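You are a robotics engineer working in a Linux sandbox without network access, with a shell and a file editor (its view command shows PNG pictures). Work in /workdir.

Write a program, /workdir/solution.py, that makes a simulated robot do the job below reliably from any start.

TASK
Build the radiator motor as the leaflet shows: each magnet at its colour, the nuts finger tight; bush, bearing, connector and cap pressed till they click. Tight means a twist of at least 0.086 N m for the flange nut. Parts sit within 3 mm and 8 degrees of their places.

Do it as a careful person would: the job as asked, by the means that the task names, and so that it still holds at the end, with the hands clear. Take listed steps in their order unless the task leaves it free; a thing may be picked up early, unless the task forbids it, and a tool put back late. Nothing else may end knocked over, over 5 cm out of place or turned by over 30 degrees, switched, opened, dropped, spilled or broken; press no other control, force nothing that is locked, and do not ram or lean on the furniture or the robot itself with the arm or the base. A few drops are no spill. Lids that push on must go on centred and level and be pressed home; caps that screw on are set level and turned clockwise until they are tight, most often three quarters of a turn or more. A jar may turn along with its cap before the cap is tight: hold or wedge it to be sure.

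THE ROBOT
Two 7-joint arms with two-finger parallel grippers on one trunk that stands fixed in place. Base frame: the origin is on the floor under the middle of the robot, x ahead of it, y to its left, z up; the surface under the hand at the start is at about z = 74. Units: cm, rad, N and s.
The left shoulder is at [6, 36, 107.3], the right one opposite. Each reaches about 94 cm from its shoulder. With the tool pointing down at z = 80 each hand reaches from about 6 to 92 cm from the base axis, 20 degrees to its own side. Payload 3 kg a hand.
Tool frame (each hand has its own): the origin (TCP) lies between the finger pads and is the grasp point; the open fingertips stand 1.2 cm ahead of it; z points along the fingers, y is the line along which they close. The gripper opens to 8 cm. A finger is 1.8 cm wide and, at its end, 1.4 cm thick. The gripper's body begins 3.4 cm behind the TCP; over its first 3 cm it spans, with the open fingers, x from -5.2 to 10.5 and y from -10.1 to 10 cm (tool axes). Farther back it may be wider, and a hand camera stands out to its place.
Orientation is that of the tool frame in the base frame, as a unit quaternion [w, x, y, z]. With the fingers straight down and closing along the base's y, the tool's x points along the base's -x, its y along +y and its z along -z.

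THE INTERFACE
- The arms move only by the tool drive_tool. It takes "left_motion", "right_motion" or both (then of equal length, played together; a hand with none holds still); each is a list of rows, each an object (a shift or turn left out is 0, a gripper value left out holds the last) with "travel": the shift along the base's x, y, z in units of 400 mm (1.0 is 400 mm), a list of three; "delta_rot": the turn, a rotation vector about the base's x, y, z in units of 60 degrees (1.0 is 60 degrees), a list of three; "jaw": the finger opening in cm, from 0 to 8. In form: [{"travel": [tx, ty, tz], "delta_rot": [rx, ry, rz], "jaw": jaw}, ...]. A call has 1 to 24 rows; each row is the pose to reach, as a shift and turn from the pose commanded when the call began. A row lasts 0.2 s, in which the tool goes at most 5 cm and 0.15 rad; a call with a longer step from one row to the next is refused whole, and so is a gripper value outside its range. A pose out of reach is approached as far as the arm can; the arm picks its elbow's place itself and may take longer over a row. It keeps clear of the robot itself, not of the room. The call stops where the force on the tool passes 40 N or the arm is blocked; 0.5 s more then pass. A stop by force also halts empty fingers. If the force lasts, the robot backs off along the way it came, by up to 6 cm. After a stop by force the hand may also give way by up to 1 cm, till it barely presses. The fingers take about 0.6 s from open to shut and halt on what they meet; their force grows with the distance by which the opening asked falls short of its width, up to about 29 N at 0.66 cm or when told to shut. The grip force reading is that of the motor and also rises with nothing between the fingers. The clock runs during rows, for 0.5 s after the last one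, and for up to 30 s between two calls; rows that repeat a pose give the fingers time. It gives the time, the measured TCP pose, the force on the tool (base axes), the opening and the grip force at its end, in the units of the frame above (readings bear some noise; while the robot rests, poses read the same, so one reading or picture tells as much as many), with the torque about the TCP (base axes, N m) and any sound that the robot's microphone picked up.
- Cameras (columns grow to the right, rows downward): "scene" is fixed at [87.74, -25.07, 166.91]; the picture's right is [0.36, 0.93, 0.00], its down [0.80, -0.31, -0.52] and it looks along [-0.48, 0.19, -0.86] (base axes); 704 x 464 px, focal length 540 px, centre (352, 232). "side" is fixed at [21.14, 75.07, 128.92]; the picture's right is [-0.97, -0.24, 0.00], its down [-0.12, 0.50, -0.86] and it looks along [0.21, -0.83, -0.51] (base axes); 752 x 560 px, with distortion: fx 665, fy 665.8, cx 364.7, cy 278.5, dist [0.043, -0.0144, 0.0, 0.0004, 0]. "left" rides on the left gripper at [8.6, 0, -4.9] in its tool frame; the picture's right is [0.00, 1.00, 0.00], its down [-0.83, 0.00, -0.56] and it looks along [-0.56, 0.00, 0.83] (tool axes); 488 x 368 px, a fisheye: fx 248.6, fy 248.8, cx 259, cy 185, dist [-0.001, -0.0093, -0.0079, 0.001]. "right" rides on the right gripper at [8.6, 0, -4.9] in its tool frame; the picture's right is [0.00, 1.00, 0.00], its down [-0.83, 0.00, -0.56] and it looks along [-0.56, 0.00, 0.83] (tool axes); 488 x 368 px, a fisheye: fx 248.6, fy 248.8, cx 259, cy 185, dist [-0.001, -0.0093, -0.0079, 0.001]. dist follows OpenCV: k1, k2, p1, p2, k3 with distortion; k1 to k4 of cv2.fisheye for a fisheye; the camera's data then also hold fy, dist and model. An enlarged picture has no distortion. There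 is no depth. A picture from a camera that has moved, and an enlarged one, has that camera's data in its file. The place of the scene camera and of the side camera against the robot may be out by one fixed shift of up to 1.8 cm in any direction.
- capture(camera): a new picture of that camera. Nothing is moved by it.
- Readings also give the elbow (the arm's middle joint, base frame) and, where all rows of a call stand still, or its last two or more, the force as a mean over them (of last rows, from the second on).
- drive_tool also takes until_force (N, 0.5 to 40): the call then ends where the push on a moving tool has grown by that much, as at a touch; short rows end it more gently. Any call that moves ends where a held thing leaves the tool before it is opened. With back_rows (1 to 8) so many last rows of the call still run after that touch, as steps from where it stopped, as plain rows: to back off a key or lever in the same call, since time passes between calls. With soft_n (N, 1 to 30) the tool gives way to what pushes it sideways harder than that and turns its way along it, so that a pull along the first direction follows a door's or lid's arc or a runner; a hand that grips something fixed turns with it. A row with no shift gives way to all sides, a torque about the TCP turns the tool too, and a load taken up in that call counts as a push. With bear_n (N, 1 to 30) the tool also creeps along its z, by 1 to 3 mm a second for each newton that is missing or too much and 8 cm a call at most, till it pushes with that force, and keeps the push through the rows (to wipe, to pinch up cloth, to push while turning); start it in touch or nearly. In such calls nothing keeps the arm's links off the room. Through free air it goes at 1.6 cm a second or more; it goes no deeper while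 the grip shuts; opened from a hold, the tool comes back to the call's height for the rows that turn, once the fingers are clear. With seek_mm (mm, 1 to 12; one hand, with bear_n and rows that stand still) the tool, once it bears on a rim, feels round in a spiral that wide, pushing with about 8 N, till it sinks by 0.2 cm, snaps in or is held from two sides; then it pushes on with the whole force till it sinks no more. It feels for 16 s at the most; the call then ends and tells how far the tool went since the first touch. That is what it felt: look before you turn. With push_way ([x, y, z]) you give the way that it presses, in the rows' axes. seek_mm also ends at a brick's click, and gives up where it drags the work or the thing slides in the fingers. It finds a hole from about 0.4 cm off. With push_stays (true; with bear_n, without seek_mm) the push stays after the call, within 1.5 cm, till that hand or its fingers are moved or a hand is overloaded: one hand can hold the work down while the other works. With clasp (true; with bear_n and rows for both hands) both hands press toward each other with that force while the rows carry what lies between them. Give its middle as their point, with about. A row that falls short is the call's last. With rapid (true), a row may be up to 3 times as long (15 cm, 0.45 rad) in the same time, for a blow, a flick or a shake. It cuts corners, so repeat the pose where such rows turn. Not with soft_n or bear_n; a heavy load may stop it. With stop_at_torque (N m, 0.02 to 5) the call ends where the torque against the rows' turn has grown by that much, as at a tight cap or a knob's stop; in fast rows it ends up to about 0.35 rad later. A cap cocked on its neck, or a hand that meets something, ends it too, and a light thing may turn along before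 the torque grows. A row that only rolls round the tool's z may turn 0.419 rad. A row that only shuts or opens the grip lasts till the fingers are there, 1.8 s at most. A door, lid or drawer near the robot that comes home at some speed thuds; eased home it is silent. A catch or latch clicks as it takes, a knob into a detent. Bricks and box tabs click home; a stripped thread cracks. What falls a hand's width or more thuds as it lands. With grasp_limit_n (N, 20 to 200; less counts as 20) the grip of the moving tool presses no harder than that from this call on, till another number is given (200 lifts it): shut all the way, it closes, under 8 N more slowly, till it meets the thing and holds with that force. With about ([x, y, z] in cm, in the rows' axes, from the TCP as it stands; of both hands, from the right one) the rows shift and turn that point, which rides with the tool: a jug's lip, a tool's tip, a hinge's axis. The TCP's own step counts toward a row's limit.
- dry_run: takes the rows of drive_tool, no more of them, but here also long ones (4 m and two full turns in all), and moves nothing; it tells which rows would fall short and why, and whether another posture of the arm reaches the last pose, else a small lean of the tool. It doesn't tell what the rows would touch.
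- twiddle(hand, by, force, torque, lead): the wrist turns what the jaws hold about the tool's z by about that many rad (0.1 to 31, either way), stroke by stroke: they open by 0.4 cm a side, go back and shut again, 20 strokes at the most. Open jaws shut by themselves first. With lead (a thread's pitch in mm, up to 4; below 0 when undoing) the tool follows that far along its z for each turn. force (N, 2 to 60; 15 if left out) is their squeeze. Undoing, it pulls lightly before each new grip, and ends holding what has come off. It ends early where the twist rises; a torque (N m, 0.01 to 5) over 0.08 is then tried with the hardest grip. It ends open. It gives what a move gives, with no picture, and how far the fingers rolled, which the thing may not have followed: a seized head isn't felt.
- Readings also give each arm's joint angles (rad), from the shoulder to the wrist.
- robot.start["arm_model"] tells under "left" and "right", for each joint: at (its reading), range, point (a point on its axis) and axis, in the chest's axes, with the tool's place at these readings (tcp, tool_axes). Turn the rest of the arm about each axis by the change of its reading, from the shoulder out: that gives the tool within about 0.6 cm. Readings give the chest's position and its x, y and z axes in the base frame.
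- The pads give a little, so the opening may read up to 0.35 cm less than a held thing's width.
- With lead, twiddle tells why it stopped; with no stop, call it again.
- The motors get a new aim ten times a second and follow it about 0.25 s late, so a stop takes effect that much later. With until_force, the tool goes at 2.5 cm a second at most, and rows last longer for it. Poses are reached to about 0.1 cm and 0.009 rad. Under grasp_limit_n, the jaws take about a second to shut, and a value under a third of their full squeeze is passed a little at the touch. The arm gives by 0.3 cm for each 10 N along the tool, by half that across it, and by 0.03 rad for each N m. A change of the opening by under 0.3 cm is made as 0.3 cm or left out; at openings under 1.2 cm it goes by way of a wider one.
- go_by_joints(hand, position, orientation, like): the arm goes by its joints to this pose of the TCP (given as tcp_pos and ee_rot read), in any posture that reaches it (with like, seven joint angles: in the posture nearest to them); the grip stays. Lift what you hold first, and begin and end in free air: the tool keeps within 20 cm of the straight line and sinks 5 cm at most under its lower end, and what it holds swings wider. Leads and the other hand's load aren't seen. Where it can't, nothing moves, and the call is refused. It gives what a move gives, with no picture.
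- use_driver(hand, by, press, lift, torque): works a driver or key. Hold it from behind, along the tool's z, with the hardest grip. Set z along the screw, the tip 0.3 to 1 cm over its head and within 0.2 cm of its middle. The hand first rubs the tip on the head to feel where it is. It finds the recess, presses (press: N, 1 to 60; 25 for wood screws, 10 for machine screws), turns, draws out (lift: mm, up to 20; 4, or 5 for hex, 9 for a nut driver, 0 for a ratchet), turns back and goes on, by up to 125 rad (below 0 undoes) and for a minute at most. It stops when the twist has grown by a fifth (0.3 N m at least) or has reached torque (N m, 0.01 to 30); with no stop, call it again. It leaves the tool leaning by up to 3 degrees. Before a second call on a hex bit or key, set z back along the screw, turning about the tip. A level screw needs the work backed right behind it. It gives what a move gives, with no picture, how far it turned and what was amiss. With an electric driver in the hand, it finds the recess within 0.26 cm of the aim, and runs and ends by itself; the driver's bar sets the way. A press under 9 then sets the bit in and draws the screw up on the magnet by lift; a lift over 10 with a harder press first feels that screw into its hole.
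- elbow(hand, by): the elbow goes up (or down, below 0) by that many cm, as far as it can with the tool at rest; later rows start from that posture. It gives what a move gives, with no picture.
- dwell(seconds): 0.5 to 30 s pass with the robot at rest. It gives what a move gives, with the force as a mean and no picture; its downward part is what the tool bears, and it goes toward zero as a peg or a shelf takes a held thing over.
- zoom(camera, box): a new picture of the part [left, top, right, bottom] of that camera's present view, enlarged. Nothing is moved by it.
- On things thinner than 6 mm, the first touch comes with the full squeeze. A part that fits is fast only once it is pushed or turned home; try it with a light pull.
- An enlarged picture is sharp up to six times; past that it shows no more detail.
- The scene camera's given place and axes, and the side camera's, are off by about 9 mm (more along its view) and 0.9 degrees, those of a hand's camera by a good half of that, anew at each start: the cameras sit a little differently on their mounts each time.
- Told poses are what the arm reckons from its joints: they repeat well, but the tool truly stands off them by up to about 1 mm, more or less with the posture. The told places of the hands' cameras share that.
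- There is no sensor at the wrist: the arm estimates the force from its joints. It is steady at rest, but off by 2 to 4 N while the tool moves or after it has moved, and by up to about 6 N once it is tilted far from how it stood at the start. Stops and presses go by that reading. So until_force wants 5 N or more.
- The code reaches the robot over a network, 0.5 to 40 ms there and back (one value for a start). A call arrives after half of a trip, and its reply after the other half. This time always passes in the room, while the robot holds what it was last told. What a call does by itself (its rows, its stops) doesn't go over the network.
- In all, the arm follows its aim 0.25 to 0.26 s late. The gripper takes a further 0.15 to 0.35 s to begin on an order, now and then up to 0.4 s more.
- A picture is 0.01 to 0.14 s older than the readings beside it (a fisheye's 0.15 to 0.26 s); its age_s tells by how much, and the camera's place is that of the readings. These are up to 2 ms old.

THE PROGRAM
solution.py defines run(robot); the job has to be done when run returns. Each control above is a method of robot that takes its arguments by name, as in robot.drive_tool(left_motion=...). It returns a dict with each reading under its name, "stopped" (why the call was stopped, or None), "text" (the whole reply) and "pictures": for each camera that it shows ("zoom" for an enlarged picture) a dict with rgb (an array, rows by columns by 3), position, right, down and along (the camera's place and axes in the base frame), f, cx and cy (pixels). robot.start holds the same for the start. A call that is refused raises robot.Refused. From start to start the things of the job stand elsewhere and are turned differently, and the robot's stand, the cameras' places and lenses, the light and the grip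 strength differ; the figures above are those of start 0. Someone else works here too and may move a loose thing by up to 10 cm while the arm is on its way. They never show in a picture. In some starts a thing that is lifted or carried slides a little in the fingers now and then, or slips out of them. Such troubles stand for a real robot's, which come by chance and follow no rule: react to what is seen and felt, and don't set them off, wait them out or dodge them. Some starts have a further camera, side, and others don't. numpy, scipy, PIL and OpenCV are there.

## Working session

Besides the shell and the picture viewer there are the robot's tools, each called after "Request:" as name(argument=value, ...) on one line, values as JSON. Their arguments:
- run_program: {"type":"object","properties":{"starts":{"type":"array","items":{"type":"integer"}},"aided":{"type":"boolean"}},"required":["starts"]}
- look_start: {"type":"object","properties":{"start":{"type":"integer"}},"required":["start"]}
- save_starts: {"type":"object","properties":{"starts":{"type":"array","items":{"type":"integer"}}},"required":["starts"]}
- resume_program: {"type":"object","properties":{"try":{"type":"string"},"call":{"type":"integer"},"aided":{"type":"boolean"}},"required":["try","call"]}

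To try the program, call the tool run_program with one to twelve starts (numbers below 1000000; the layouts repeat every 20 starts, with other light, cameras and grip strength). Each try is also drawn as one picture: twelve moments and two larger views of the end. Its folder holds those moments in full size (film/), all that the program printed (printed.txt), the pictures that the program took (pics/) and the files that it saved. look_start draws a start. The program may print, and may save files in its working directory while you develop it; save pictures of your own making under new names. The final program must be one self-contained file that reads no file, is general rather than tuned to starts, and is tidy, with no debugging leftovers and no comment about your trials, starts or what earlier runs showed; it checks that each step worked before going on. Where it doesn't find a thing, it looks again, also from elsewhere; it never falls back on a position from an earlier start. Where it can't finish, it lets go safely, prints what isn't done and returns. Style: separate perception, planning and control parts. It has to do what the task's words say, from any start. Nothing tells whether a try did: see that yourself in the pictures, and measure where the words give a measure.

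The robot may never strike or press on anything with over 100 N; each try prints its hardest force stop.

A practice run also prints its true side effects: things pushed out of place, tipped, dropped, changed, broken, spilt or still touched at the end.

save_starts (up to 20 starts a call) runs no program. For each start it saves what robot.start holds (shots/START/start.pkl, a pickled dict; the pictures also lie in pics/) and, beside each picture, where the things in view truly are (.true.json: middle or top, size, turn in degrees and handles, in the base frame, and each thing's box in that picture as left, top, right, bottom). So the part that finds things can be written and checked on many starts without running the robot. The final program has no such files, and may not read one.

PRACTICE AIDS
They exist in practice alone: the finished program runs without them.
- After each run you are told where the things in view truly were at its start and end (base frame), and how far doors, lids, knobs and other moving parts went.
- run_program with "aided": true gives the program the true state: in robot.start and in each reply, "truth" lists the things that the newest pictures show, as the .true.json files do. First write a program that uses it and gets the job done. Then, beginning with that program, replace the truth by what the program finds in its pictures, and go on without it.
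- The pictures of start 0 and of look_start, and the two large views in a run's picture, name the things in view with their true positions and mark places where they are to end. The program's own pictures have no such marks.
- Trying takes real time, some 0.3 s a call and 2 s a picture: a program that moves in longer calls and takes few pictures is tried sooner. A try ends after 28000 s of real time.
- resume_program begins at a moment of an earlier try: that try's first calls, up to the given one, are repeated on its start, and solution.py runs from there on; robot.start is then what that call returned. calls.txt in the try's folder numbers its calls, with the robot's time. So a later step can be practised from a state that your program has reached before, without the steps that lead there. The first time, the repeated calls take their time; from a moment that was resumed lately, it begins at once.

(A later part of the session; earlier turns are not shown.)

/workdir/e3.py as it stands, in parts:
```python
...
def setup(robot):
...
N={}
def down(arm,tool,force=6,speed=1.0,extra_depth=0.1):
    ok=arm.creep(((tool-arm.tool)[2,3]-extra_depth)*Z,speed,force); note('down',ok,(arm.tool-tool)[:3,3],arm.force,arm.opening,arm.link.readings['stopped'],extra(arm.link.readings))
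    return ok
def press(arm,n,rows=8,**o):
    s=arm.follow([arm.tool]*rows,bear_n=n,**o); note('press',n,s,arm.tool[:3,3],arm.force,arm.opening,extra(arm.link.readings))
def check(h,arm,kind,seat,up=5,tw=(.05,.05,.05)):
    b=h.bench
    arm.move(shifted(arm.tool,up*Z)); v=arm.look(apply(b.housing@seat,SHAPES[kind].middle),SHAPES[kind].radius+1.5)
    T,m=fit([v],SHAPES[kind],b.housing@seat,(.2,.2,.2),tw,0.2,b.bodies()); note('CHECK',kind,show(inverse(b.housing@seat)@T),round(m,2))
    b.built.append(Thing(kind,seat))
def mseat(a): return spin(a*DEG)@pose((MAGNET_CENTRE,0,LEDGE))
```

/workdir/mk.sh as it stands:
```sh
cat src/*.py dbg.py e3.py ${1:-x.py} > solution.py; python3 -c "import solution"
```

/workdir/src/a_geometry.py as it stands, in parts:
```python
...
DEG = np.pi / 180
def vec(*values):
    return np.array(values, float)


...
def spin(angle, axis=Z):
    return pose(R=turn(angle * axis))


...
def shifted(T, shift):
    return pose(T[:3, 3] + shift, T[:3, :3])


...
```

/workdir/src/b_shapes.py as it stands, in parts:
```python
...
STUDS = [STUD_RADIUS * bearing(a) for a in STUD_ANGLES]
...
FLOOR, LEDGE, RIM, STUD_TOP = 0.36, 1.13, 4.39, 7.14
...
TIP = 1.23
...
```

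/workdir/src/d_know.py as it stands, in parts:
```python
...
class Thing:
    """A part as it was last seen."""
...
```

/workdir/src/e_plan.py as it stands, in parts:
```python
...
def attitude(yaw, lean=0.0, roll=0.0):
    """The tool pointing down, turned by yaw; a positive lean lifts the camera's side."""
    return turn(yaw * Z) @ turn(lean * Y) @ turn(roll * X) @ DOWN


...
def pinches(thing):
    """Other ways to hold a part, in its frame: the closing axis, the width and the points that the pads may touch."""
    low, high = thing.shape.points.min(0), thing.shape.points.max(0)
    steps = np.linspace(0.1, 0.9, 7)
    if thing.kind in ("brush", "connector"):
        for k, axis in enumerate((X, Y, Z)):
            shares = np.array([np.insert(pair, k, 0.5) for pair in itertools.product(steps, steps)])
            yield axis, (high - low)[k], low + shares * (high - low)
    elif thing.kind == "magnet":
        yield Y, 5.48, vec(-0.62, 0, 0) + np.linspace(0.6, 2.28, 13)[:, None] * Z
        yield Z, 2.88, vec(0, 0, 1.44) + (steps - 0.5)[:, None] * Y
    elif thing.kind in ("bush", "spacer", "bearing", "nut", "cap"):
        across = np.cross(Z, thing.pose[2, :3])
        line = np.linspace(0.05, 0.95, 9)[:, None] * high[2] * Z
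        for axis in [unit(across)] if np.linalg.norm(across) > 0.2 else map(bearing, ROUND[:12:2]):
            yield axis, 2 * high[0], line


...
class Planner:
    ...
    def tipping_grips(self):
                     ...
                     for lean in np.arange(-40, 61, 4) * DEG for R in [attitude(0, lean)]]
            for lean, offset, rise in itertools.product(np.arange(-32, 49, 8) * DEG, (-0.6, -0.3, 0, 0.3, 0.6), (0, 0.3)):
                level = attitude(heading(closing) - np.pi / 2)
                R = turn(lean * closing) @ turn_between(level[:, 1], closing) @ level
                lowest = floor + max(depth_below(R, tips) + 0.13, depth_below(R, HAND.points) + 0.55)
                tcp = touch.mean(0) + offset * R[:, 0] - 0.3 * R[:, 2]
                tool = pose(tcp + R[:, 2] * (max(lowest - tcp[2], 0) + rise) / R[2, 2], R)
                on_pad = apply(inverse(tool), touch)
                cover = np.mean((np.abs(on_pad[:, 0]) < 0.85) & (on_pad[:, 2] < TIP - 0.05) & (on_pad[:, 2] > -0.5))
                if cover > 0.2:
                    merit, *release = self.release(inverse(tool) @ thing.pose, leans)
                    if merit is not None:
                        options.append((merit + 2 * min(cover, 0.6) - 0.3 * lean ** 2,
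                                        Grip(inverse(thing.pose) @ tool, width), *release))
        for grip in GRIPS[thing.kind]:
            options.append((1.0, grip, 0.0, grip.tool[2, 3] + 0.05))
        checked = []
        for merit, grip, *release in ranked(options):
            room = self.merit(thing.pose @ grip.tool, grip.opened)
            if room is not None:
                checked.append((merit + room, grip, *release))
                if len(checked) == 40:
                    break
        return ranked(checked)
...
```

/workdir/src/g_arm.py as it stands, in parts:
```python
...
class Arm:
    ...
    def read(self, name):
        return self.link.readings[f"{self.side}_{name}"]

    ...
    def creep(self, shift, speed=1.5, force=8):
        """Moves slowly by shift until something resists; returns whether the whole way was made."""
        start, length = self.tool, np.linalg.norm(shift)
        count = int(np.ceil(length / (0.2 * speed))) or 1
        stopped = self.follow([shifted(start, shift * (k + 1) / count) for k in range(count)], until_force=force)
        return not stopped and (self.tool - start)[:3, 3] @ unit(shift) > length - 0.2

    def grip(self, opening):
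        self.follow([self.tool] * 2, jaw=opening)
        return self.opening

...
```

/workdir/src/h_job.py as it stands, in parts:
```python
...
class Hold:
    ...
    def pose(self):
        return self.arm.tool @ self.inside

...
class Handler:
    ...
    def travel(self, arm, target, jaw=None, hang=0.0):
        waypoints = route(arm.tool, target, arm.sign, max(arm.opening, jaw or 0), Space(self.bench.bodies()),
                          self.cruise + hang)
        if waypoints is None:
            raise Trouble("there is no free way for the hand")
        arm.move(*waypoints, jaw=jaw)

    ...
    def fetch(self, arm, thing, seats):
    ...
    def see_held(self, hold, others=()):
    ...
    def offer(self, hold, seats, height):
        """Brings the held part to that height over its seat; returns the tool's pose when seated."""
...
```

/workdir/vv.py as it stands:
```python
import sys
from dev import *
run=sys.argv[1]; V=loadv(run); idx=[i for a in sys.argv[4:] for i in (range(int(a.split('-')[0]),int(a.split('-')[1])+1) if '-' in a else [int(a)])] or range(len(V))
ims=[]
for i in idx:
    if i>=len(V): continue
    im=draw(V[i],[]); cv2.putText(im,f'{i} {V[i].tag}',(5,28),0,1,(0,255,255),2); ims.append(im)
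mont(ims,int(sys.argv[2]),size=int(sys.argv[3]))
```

Request:
resume_program(try="011_start0", call=72)

```text
start 0: the program ran to its end; ended at 273 s after 137 calls; force stops 1, the hardest at 54 N; side effects: fm plate is still touched; picture: runs/012_start0/film.png
truly, at the start (base frame, cm): red field magnet middle [43.3, 31.3, 76.3], turned 77.0 degrees; blue field magnet middle [40.6, 22.5, 76.3], turned -90.0 degrees; red field magnet middle [32.8, 13.8, 74.7], turned 10.0 degrees; blue field magnet middle [31.9, 20.0, 75.4], turned -147.0 degrees; rewound armature middle [33.7, -7.0, 77.5], turned -2.0 degrees; brush plate middle [54.5, 13.5, 75.7], turned -90.0 degrees; carbon brush middle [57.2, -32.5, 75.4], turned -75.0 degrees; carbon brush middle [34.4, -0.4, 75.1], turned 177.0 degrees; carbon brush middle [63.6, -17.1, 75.4], turned -68.0 degrees; carbon brush middle [53.6, -22.2, 75.4], turned 164.0 degrees; nylon spacer middle [31.3, -32.4, 74.3], turned -118.0 degrees; motor end shield middle [59.5, 30.0, 75.7], turned -64.0 degrees; bronze bush middle [37.6, -40.8, 74.5], turned 112.0 degrees; shaft bearing middle [63.8, -29.0, 75.3], turned 56.0 degrees; flange nut middle [39.1, -18.0, 75.3], turned -90.0 degrees; flange nut middle [30.8, -19.7, 74.4], turned 4.0 degrees
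truly, at the end (base frame, cm): red field magnet middle [52.1, 2.1, 77.5], turned 89.0 degrees; blue field magnet middle [56.2, -2.0, 77.5], turned 0.0 degrees; red field magnet middle [32.9, 13.9, 74.7], turned 7.0 degrees; blue field magnet middle [48.1, -2.0, 77.5], turned -180.0 degrees; rewound armature middle [52.1, -2.0, 78.8], turned -12.0 degrees; brush plate middle [51.0, -2.0, 81.0], turned -90.0 degrees; carbon brush middle [57.2, -32.5, 75.4], turned -75.0 degrees; carbon brush middle [34.4, -0.4, 75.1], turned 178.0 degrees; carbon brush middle [63.6, -17.1, 75.4], turned -68.0 degrees; carbon brush middle [53.6, -22.2, 75.4], turned 164.0 degrees; nylon spacer middle [31.3, -32.4, 74.3], turned -118.0 degrees; motor end shield middle [59.5, 30.0, 75.7], turned -64.0 degrees; bronze bush middle [52.1, -2.0, 75.8], turned 164.0 degrees; shaft bearing middle [63.8, -29.0, 75.3], turned 56.0 degrees; flange nut middle [39.1, -18.0, 75.3], turned -90.0 degrees; flange nut middle [30.8, -19.7, 74.4], turned 4.0 degrees
1   -0.31  -0.77 101.13] 0.01
[87 v19] at grasp True [ 0.04 -0.02 -0.04] [-0.9  0.6  1. ] [-168.87   -0.      0.  ]
[88 v19] shut 0.0 22.9 [-1.   0.6  1. ]
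[91 v20] held [ 0.1  -0.1   0.   -0.27  2.87 -1.89] [ 0.27 -0.08  0.  ] 0.31
[92 v21] motor [52.2  -1.87 75.03  0.15 -0.08 -0.2 ] 0.7 [ 0.   -0.01  0.  ]
[93 v21] offered [0.23 0.   0.05] [0.02 0.   3.34]
[94 v21] down True [ 0.03 -0.02  0.04] [-1.6  0.   2.3] 0.0 None ['stops so far: 1, the hardest at 54 N']
[95 v21] 1.4 ['stops so far: 1, the hardest at 54 N']
[97 v22] CHECK magnet [-0.01 -0.01  0.1   0.57  0.66  0.07] 0.43
[100 v23] top [33.79 -6.95 74.16  0.13  0.08 -6.02] 0.67
[103 v24] two [33.72 -6.89 74.14  0.03 -0.01 -5.  ] 0.43
[107 v24] at grasp True [-0.02 -0.01 -0.01] [-1.1  1.3  2.2] [85.  0.  0.]
[108 v24] shut 2.81 28.8 [-1.2  1.3  1.9]
[109 v24] [-3.1 -0.8 -5.9]
[111 v25] held [ 0.05 -0.03  0.01 -0.73 -0.35  0.01] [0.02 0.04 0.  ] 0.48
[112 v26] motor [52.14 -1.9  75.01 -0.11 -0.08  0.31] 0.59 [0.   0.   0.01]
[115 v26] offered [ 0.24 -0.03 -0.02] [0.03 0.01 2.94]
[116 v26] down False [-0.01  0.    0.92] [-1.5 -1.  -5.1] 2.81 stopped in row 10 (right hand): the force on the tool changed by as much as was asked; the commanded pose now lies on the row's line, as far along as the tool got ['stops so far: 1, the hardest at 54 N', "stopped in row 10 (right hand): the force on the tool changed by as much as was asked; the commanded pose now lies on the row's line, as far along as the tool got"]
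[119 v27] CHECK armature [-0.02 -0.05  0.06  0.12 -0.02  0.  ] 0.66
[122 v28] top [55.68 13.71 75.05  0.2  -0.16 -0.25] 0.79
[125 v29] two [55.68 13.71 75.02 -0.11 -0.34 -0.23] 0.72
[127 v29] at grasp True [0.03 0.03 0.01] [-0.8  0.3  1.9] [-90.23   0.    -0.  ]
[128 v29] shut 0.35 29.6 [-0.8 -0.2  2. ]
[130 v30] held [ 0.09  0.05 -0.1  -0.98 -0.26  0.21] [ 0.09  0.09 -0.01] 0.59
[131 v31] motor [52.17 -1.87 74.97  0.02 -0.19 -0.22] 0.58 [-0.  0.  0.]
[135 v31] offered [ 0.36  0.06 -0.32] [-0.08 -0.02  2.97]
[136 v31] down False [0.03 0.04 1.  ] [1.  1.5 0.4] 0.35 stopped in row 12 (left hand): the force on the tool changed by as much as was asked; the commanded pose now lies on the row's line, as far along as the tool got ['stops so far: 1, the hardest at 54 N', "stopped in row 12 (left hand): the force on the tool changed by as much as was asked; the commanded pose now lies on the row's line, as far along as the tool got"]
[137 v32] held [ 0.03  0.01 -0.03 -0.38 -0.02 -0.22] [ 0.01  0.03 -0.  ] 0.54
```

```bash
cd /workdir && head -45 runs/012_start0/printed.txt | cut -c1-260; python3 vv.py 012 7 220 12-32; grep -n "stopped" runs/012_start0/replies.txt | cut -c1-300 | head
```

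```text
[4 v0] top [ 40.7   22.28  75.05   0.32  -0.36 -90.3 ] 0.82
[7 v0] stand up 1.7933856833733226 0.0 2.0901901196205053 [41.24 23.79 77.09] [-60.3  -0.    0. ]
[9 v1] two [ 40.57  22.23  75.05  -1.11  -0.38 -91.08] 0.78
[15 v1] at grasp True [-0.02  0.04  0.  ] [-0.5  0.2 -0.4] [-91.08   0.03   0.  ]
[16 v1] shut 5.43 29.5 [-0.3  0.3 -0.3]
[18 v2] held [ 0.17 -0.02 -0.02 -0.61 -2.84 -0.88] [ 0.07  0.01 -0.02] 0.64
[24 v4] top [ 41.31  23.9   75.04   0.22  -0.03 -59.75] 0.82
[28 v5] two [ 41.35  23.84  75.18  -0.48  -0.28 -60.43] 0.52
[30 v5] at grasp True [ 0.03  0.   -0.09] [-1.1  0.2  1.4] [-150.43    0.     -0.  ]
[31 v5] shut 0.55 29.5 [-1.1  0.2  1.4]
[33 v6] held [ 0.09  0.03  0.01  0.81 -1.6   1.51] [-0.01 -0.03  0.01] 0.71
[34 v7] motor [52.13 -1.86 74.99  0.04 -0.04 -0.27] 0.64 [-0.  0. -0.]
[37 v7] offered [ 0.11  0.04 -0.07] [-0.01  0.    3.37]
[38 v7] down True [-0.05  0.09  0.  ] [-2.4  3.4  2.3] 0.55 None []
[39 v7] 1.44 []
[41 v8] CHECK magnet [-0.04 -0.08  0.05 -0.11 -0.1  -0.66] 0.78
[43 v9] top [  31.67   20.01   74.14    0.33    0.19 -147.29] 0.78
[46 v10] two [  31.6    19.88   74.02    0.07    0.05 -147.32] 0.53
[52 v10] at grasp True [-0.05 -0.02 -0.05] [-1.5  1.6  1.2] [-57.32  -0.    -0.  ]
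[53 v10] shut 0.53 28.3 [-1.6  1.5  1.6]
[55 v11] held [-0.01 -0.04  0.   -0.12  0.18  1.09] [ 0.   -0.04  0.  ] 0.73
[56 v12] motor [52.11 -1.93 75.03 -0.03 -0.14 -0.44] 0.65 [ 0. -0.  0.]
[57 v12] offered [-0.26  0.12 -0.08] [-0.01  0.02  3.41]
[58 v12] down True [0.04 0.01 0.01] [-0.2  1.   0.7] 0.53 None []
[59 v12] 1.43 []
[61 v13] CHECK magnet [-0.02 -0.01  0.06 -0.17  0.23 -0.28] 0.81
[63 v14] top [ 33.16  12.62  74.31 -78.87  57.73  70.88] 0.8
[65 v14] stand up -8.201976917319547 0.0 2.091683173511176 [38.99 14.69 77.09] [-80.37  -0.     0.  ]
[67 v15] two [ 33.16  12.61  74.42 -79.64  56.    68.97] 0.6
[72 v15] at grasp True [ 0.01 -0.    0.  ] [-2.   0.4  0.3] [-80.58  -0.08  10.25]
[73 v15] shut 0.59 0.0 [-1.2  0.  -0.3]
[75 v16] held [ 0.08 -0.03 -0.01 -0.88  0.72  0.48] [ 0.1  -0.02  0.02] 0.05
[81 v18] top [ 40.67  11.5   75.     0.68   0.47 100.66] 0.01
[85 v19] two [ 40.62  11.42  75.1   -0.31  -0.77 101.13] 0.01
[87 v19] at grasp True [ 0.04 -0.02 -0.04] [-0.9  0.6  1. ] [-168.87   -0.      0.  ]
[88 v19] shut 0.0 22.9 [-1.   0.6  1. ]
[91 v20] held [ 0.1  -0.1   0.   -0.27  2.87 -1.89] [ 0.27 -0.08  0.  ] 0.31
[92 v21] motor [52.2  -1.87 75.03  0.15 -0.08 -0.2 ] 0.7 [ 0.   -0.01  0.  ]
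[93 v21] offered [0.23 0.   0.05] [0.02 0.   3.34]
[94 v21] down True [ 0.03 -0.02  0.04] [-1.6  0.   2.3] 0.0 None ['stops so far: 1, the hardest at 54 N']
[95 v21] 1.4 ['stops so far: 1, the hardest at 54 N']
[97 v22] CHECK magnet [-0.01 -0.01  0.1   0.57  0.66  0.07] 0.43
[100 v23] top [33.79 -6.95 74.16  0.13  0.08 -6.02] 0.67
[103 v24] two [33.72 -6.89 74.14  0.03 -0.01 -5.  ] 0.43
[107 v24] at grasp True [-0.02 -0.01 -0.01] [-1.1  1.3  2.2] [85.  0.  0.]
1074:stopped in row 2 (left hand): the force on the tool passed its limit at 54 N (the readings are from after the stop); the commanded pose is now the measured one
1769:stopped in row 10 (right hand): the force on the tool changed by as much as was asked; the commanded pose now lies on the row's line, as far along as the tool got
2094:stopped in row 12 (left hand): the force on the tool changed by as much as was asked; the commanded pose now lies on the row's line, as far along as the tool got
```

View /workdir/pics/v.png

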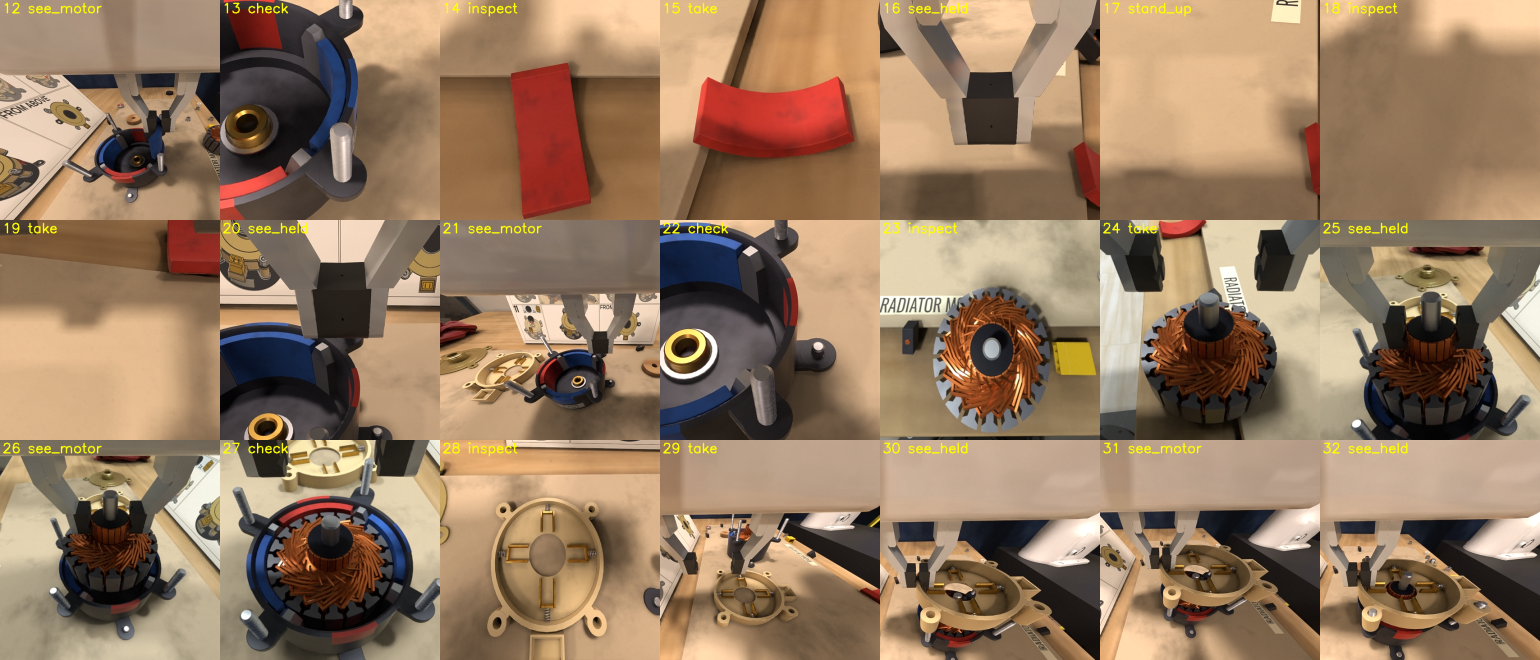

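```bash
cd /workdir && grep -A1 "dry_run" runs/012_start0/replies.txt | head -8 | cut -c1-300; python3 - <<'E'
s=open('src/e_plan.py').read()
s=s.replace('''                cover = np.mean((np.abs(on_pad[:, 0]) < 0.85) & (on_pad[:, 2] < TIP - 0.05) & (on_pad[:, 2] > -0.5))
                if cover > 0.2:''','''                inset = np.min([0.9 - np.abs(on_pad[:, 0]), TIP - on_pad[:, 2], on_pad[:, 2] + 0.55], axis=0)
                cover = np.clip(inset / 0.3, 0, 1).mean()
                if cover > 0.12 and inset.max() > 0.22:''')
s=s.replace("merit + 2 * min(cover, 0.6) - 0.3","merit + 3 * min(cover, 0.6) - 0.3")
s=s.replace("yield Z, 2.88, vec(0, 0, 1.44) + (steps - 0.5)[:, None] * Y","yield Z, 2.88, np.array([(x, y, 1.44) for x in (-0.2, 0, 0.2) for y in steps - 0.5])")
s=s.replace("options.append((1.0, grip, 0.0,","options.append((2.0, grip, 0.0,")
open('src/e_plan.py','w').write(s)
E
cat >> e3.py <<'E'
def have(b,*names):
    for n in names:
        t=N[n]; b.loose.remove(t); b.built.append(Thing(t.kind,SEAT[n]))
def bseat(a): return spin(a*DEG)@pose((2.47,0,4.68))
def nseat(k): return pose(STUDS[k]+6.23*Z)
SEAT=dict(bush=pose(FLOOR*Z),r1=mseat(90),u1=mseat(0),u2=mseat(180),r2=mseat(-90),armature=pose(FLOOR*Z),plate=pose(RIM*Z),b1=bseat(0),b2=bseat(90),b3=bseat(180),b4=bseat(-90),spacer=pose(5.79*Z),bearing=pose(6.39*Z),shield=pose(5.98*Z),n1=nseat(0),n2=nseat(1),n3=nseat(2),n4=nseat(3),cap=pose(6.8*Z),conn=pose((-6.255,0,4.7)))
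E
cat > x.py <<'E'
def run(robot):
    h,L,R,b=setup(robot); have(b,'bush','r1','u1','u2','armature','plate')
    tool=shifted(L.tool,-1.0*Z)
    down(L,tool,10); L.grip(1.4); b.built.pop(); check(h,L,'plate',SEAT['plate'])
    h.travel(L,pose((42,40,100),attitude(0)))
    for n in ('b1','b2','b3','b4'):
        hold=h.fetch(R,N[n],[SEAT[n]])
        tool,seat=h.offer(hold,[SEAT[n]],1.05)
        down(R,tool,8); R.grip(1.5); check(h,R,'brush',seat,3)
    for n,e in (('spacer',1.57),('bearing',0.97)):
        hold=h.fetch(R,N[n],[SEAT[n]])
        tool,seat=h.offer(hold,[SEAT[n]],e)
        down(R,tool,8); 
        if n=='bearing': press(R,12); press(R,26); h.see_held(hold); R.creep(0.7*Z)
        R.grip(hold.grip.opened); check(h,R,n,seat,3,tw=(.05,.05,0))
E
sh mk.sh
```

```text
#5 dry_run {'left_motion': (3, [-8.53, -0.19, -8.56], None)}
left hand would fall short: row 3 (row 3: joint 7 at its end (1 is at the shoulder); short by 0.4 cm and 0.454 rad; another posture of the arm reaches the last pose)
#6 dry_run {'left_motion': (2, [-8.52, -0.21, -10.0], None)}
every row is in reach
#7 dry_run {'left_motion': (3, [-7.97, 1.28, -10.0], None)}
every row is in reach
--
#25 dry_run {'left_motion': (2, [-8.23, -0.26, -8.54], None)}
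```

Request:
resume_program(try="012_start0", call=209)

```text
start 0: the program ran to its end; ended at 483 s after 159 calls; force stops 1, the hardest at 54 N; side effects: none; picture: runs/013_start0/film.png
truly, at the start (base frame, cm): red field magnet middle [43.3, 31.3, 76.3], turned 77.0 degrees; blue field magnet middle [40.6, 22.5, 76.3], turned -90.0 degrees; red field magnet middle [32.8, 13.8, 74.7], turned 10.0 degrees; blue field magnet middle [31.9, 20.0, 75.4], turned -147.0 degrees; rewound armature middle [33.7, -7.0, 77.5], turned -2.0 degrees; brush plate middle [54.5, 13.5, 75.7], turned -90.0 degrees; carbon brush middle [57.2, -32.5, 75.4], turned -75.0 degrees; carbon brush middle [34.4, -0.4, 75.1], turned 177.0 degrees; carbon brush middle [63.6, -17.1, 75.4], turned -68.0 degrees; carbon brush middle [53.6, -22.2, 75.4], turned 164.0 degrees; nylon spacer middle [31.3, -32.4, 74.3], turned -118.0 degrees; motor end shield middle [59.5, 30.0, 75.7], turned -64.0 degrees; bronze bush middle [37.6, -40.8, 74.5], turned 112.0 degrees; shaft bearing middle [63.8, -29.0, 75.3], turned 56.0 degrees; flange nut middle [39.1, -18.0, 75.3], turned -90.0 degrees; flange nut middle [30.8, -19.7, 74.4], turned 4.0 degrees
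truly, at the end (base frame, cm): red field magnet middle [52.1, 2.1, 77.5], turned 89.0 degrees; blue field magnet middle [56.2, -2.0, 77.5], turned 0.0 degrees; red field magnet middle [32.9, 13.9, 74.7], turned 7.0 degrees; blue field magnet middle [48.1, -2.0, 77.5], turned -180.0 degrees; rewound armature middle [52.1, -2.0, 78.8], turned -12.0 degrees; brush plate middle [51.0, -2.0, 80.1], turned -90.0 degrees; carbon brush middle [54.6, -2.0, 80.1], turned -179.0 degrees; carbon brush middle [52.1, -4.3, 80.7], turned 92.0 degrees; carbon brush middle [52.1, 0.6, 80.1], turned -90.0 degrees; carbon brush middle [49.5, -2.0, 80.1], turned 180.0 degrees; nylon spacer middle [52.1, -2.0, 81.0], turned -103.0 degrees; motor end shield middle [59.5, 30.0, 75.7], turned -64.0 degrees; bronze bush middle [52.1, -2.0, 75.8], turned 164.0 degrees; shaft bearing middle [52.1, -2.0, 81.8], turned 88.0 degrees; flange nut middle [39.1, -18.0, 75.3], turned -90.0 degrees; flange nut middle [30.8, -19.7, 74.4], turned 4.0 degrees
4.97 -55.41   0.38 169.51] 0.85
[94 v21] two [ 34.84  -0.35  75.32 -61.    -0.69 166.67] 0.59
[97 v21] at grasp True [-0.03  0.04 -0.02] [-1.5 -0.8  0.7] [176.7   40.17  -1.68]
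[98 v21] shut 0.79 29.1 [-2.  -0.9  1.1]
[100 v22] held [-0.04 -0.01 -0.   -0.99 -2.8  -1.39] [-0.13  0.02 -0.  ] 0.65
[101 v23] motor [52.08 -1.91 75.02  0.02 -0.02  0.24] 0.58 [0. 0. 0.]
[105 v23] offered [ 0.16  0.29 -0.32] [ 0.05 -0.04  1.33]
[106 v23] down False [-0.03 -0.04  0.99] [-1.  -0.8  1.2] 0.79 stopped in row 5 (right hand): the force on the tool changed by as much as was asked; the commanded pose now lies on the row's line, as far along as the tool got ['stops so far: 1, the hardest at 54 N', "stopped in row 5 (right hand): the force on the tool changed by as much as was asked; the commanded pose now lies on the row's line, as far along as the tool got"]
[109 v24] CHECK brush [-0.21  0.02  0.65 -0.88 -8.98  1.48] 0.74
[111 v25] top [ 31.37 -32.39  74.13  -0.95  -0.17   0.02] 0.65
[115 v26] two [ 31.37 -32.39  74.24  -1.7   -2.32   0.88] 0.59
[121 v26] at grasp True [ 0.05 -0.06 -0.01] [-1.4 -0.1 -0.3] [60.88 -0.    0.  ]
[122 v26] shut 1.57 29.1 [-1.4 -0.1 -0.2]
[126 v27] held [ 0.09 -0.07 -0.   -0.17  0.63  0.  ] [ 0.1  -0.07  0.  ] 0.57
[127 v28] motor [52.1  -1.81 75.08 -0.04 -0.11  0.25] 0.57 [-0.01  0.01  0.  ]
[128 v28] offered [0.09 0.13 0.28] [-0.01 -0.    1.84]
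[129 v28] down False [ 0.03 -0.    0.16] [ 1.7 -1.4  8.7] 1.57 None ['stops so far: 1, the hardest at 54 N']
[133 v29] CHECK spacer [-0.05  0.02  0.14  0.6  -0.18 -0.  ] 0.75
[135 v30] top [ 63.88 -28.95  75.08  -0.78   0.71  -0.04] 0.81
[138 v31] two [ 63.88 -28.95  75.12  -1.29  -0.13   0.89] 0.61
[142 v31] at grasp True [-0.04 -0.01  0.01] [-0.8 -1.   2.1] [45.89 -0.    0.  ]
[143 v31] shut 2.44 29.5 [-0.8 -1.   2. ]
[145 v32] held [ 0.02 -0.02  0.    0.14  0.99  0.  ] [ 0.04 -0.02  0.  ] 0.72
[146 v33] motor [52.16 -1.85 75.09 -0.05 -0.2   0.18] 0.55 [ 0.01 -0.   -0.  ]
[150 v33] offered [0.28 0.37 0.17] [-0.03  0.03  1.11]
[151 v33] down False [ 0.06 -0.04  0.2 ] [-1.1 -2.1  5.9] 2.44 None ['stops so far: 1, the hardest at 54 N']
[152 v33] press 12 None [52.19 -1.78 83.08] [-2.1 -2.6 12.4] 2.44 ['stops so far: 1, the hardest at 54 N']
[153 v33] press 26 None [52.28 -1.71 82.85] [-1.8 -2.1 25. ] 2.44 ['heard: snap', 'stops so far: 1, the hardest at 54 N']
[154 v34] held [-0.19 -0.01  0.   -0.46  1.8   0.01] [-0.15  0.   -0.  ] 0.73
[159 v35] CHECK bearing [ 0.    0.03  0.06  0.18 -0.21  0.  ] 0.82
```

```bash
cd /workdir && head -42 runs/013_start0/printed.txt | cut -c1-130; python3 vv.py 013 7 220 0 4 5 8 9 10 13 14 15 19 20 21 22 23 24 26 27 29 32 34 35
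```

```text
[3 v-1] down False [ 0.   -0.02  0.15] [-0.9  5.8  5.9] 0.35 None ['stops so far: 1, the hardest at 54 N']
[6 v0] CHECK plate [ 0.04 -0.02  0.07 -0.1  -0.69 -0.63] 0.62
[9 v1] top [ 57.28 -32.46  75.24  -0.03  -1.52 -74.72] 0.87
[12 v2] two [ 57.27 -32.45  75.16   0.13  -0.79 -74.92] 0.86
[18 v2] at grasp True [ 0.09 -0.04  0.07] [-0.4  0.9  0.3] [105.08  -0.     0.  ]
[19 v2] shut 0.79 28.6 [0.5 1.6 0.3]
[22 v3] held [ 0.22 -0.05  0.   -0.02 -0.25  0.12] [ 0.22 -0.05  0.  ] 0.73
[23 v4] motor [52.11 -1.98 75.02 -0.17  0.03  0.02] 0.6 [ 0.  0. -0.]
[25 v4] offered [-0.17 -0.19 -0.13] [-0.02  0.02  1.31]
[26 v4] down False [-0.02  0.02  0.66] [-0.9 -1.2  1.7] 0.79 stopped in row 5 (right hand): the force on the tool changed by as mu
[29 v5] CHECK brush [ 0.14  0.1   0.03 -0.19  1.44  0.02] 0.63
[32 v6] top [ 63.66 -17.03  75.22  -0.32  -0.68 -68.14] 0.82
[34 v6] stand up 2.3799388411114846 0.0 1.524264924120808 [ 53.06 -30.08  76.52] [51.86 -0.    0.  ]
[36 v7] two [ 63.59 -17.01  75.05  -1.79   1.07 -68.16] 0.76
[41 v7] at grasp True [-0.01 -0.02  0.04] [-2.  -0.1  1.4] [21.83  0.11 -0.  ]
[42 v7] shut 2.02 29.0 [-1.4 -0.9  1.9]
[44 v8] held [ 0.01 -0.05 -0.01 -0.38  3.24 -0.87] [ 0.1  -0.03  0.  ] 0.85
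[50 v10] top [ 53.33 -29.87  74.85   0.79  -0.86 -38.24] 0.83
[54 v11] two [ 53.33 -29.86  75.14  -0.69  -0.78 -36.99] 0.71
[57 v11] at grasp True [ 0.01 -0.01  0.05] [-0.2 -0.4  1.1] [143.01  -0.    -0.  ]
[58 v11] shut 0.79 28.6 [-0.2 -0.4  1.2]
[60 v12] held [ 0.02 -0.03  0.   -0.25  0.17 -0.34] [ 0.03 -0.02  0.  ] 0.71
[61 v13] motor [52.14 -1.91 75.04  0.2  -0.11 -0.  ] 0.55 [-0.   -0.01 -0.  ]
[65 v13] offered [0.11 0.31 0.04] [-0.   -0.01  1.23]
[66 v13] down False [ 0.02 -0.03  0.07] [-1.8 -1.4  1. ] 0.79 stopped in row 7 (right hand): the force on the tool changed by as m
[69 v14] CHECK brush [ 0.16  0.    0.29  0.13  0.3  -0.15] 0.8
[71 v15] top [ 53.7  -22.13  74.91   0.53  -0.96 164.34] 0.83
[74 v16] two [ 53.75 -22.15  74.92  -3.89   0.13 164.37] 0.8
[76 v16] at grasp True [ 0.02 -0.04  0.02] [-1.9  0.6  2.8] [-15.59   0.    -0.  ]
[77 v16] shut 0.79 28.9 [0.1 0.  1.9]
[79 v17] held [ 0.04 -0.06  0.   -0.44 -1.9  -0.02] [-0.02 -0.04 -0.  ] 0.73
[80 v18] motor [52.12 -1.9  75.04  0.07 -0.11 -0.01] 0.64 [-0.    0.    0.01]
[84 v18] offered [-0.31 -0.22 -0.26] [0.03 0.   1.22]
[85 v18] down True [ 0.04 -0.02 -0.03] [-1.  -0.1  3.4] 0.79 None ['stops so far: 1, the hardest at 54 N']
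[88 v19] CHECK brush [ 0.32  0.06  0.25 -1.33  0.06  0.47] 0.86
[90 v20] top [ 34.81  -0.38  74.97 -55.41   0.38 169.51] 0.85
[94 v21] two [ 34.84  -0.35  75.32 -61.    -0.69 166.67] 0.59
[97 v21] at grasp True [-0.03  0.04 -0.02] [-1.5 -0.8  0.7] [176.7   40.17  -1.68]
[98 v21] shut 0.79 29.1 [-2.  -0.9  1.1]
[100 v22] held [-0.04 -0.01 -0.   -0.99 -2.8  -1.39] [-0.13  0.02 -0.  ] 0.65
[101 v23] motor [52.08 -1.91 75.02  0.02 -0.02  0.24] 0.58 [0. 0. 0.]
[105 v23] offered [ 0.16  0.29 -0.32] [ 0.05 -0.04  1.33]
```

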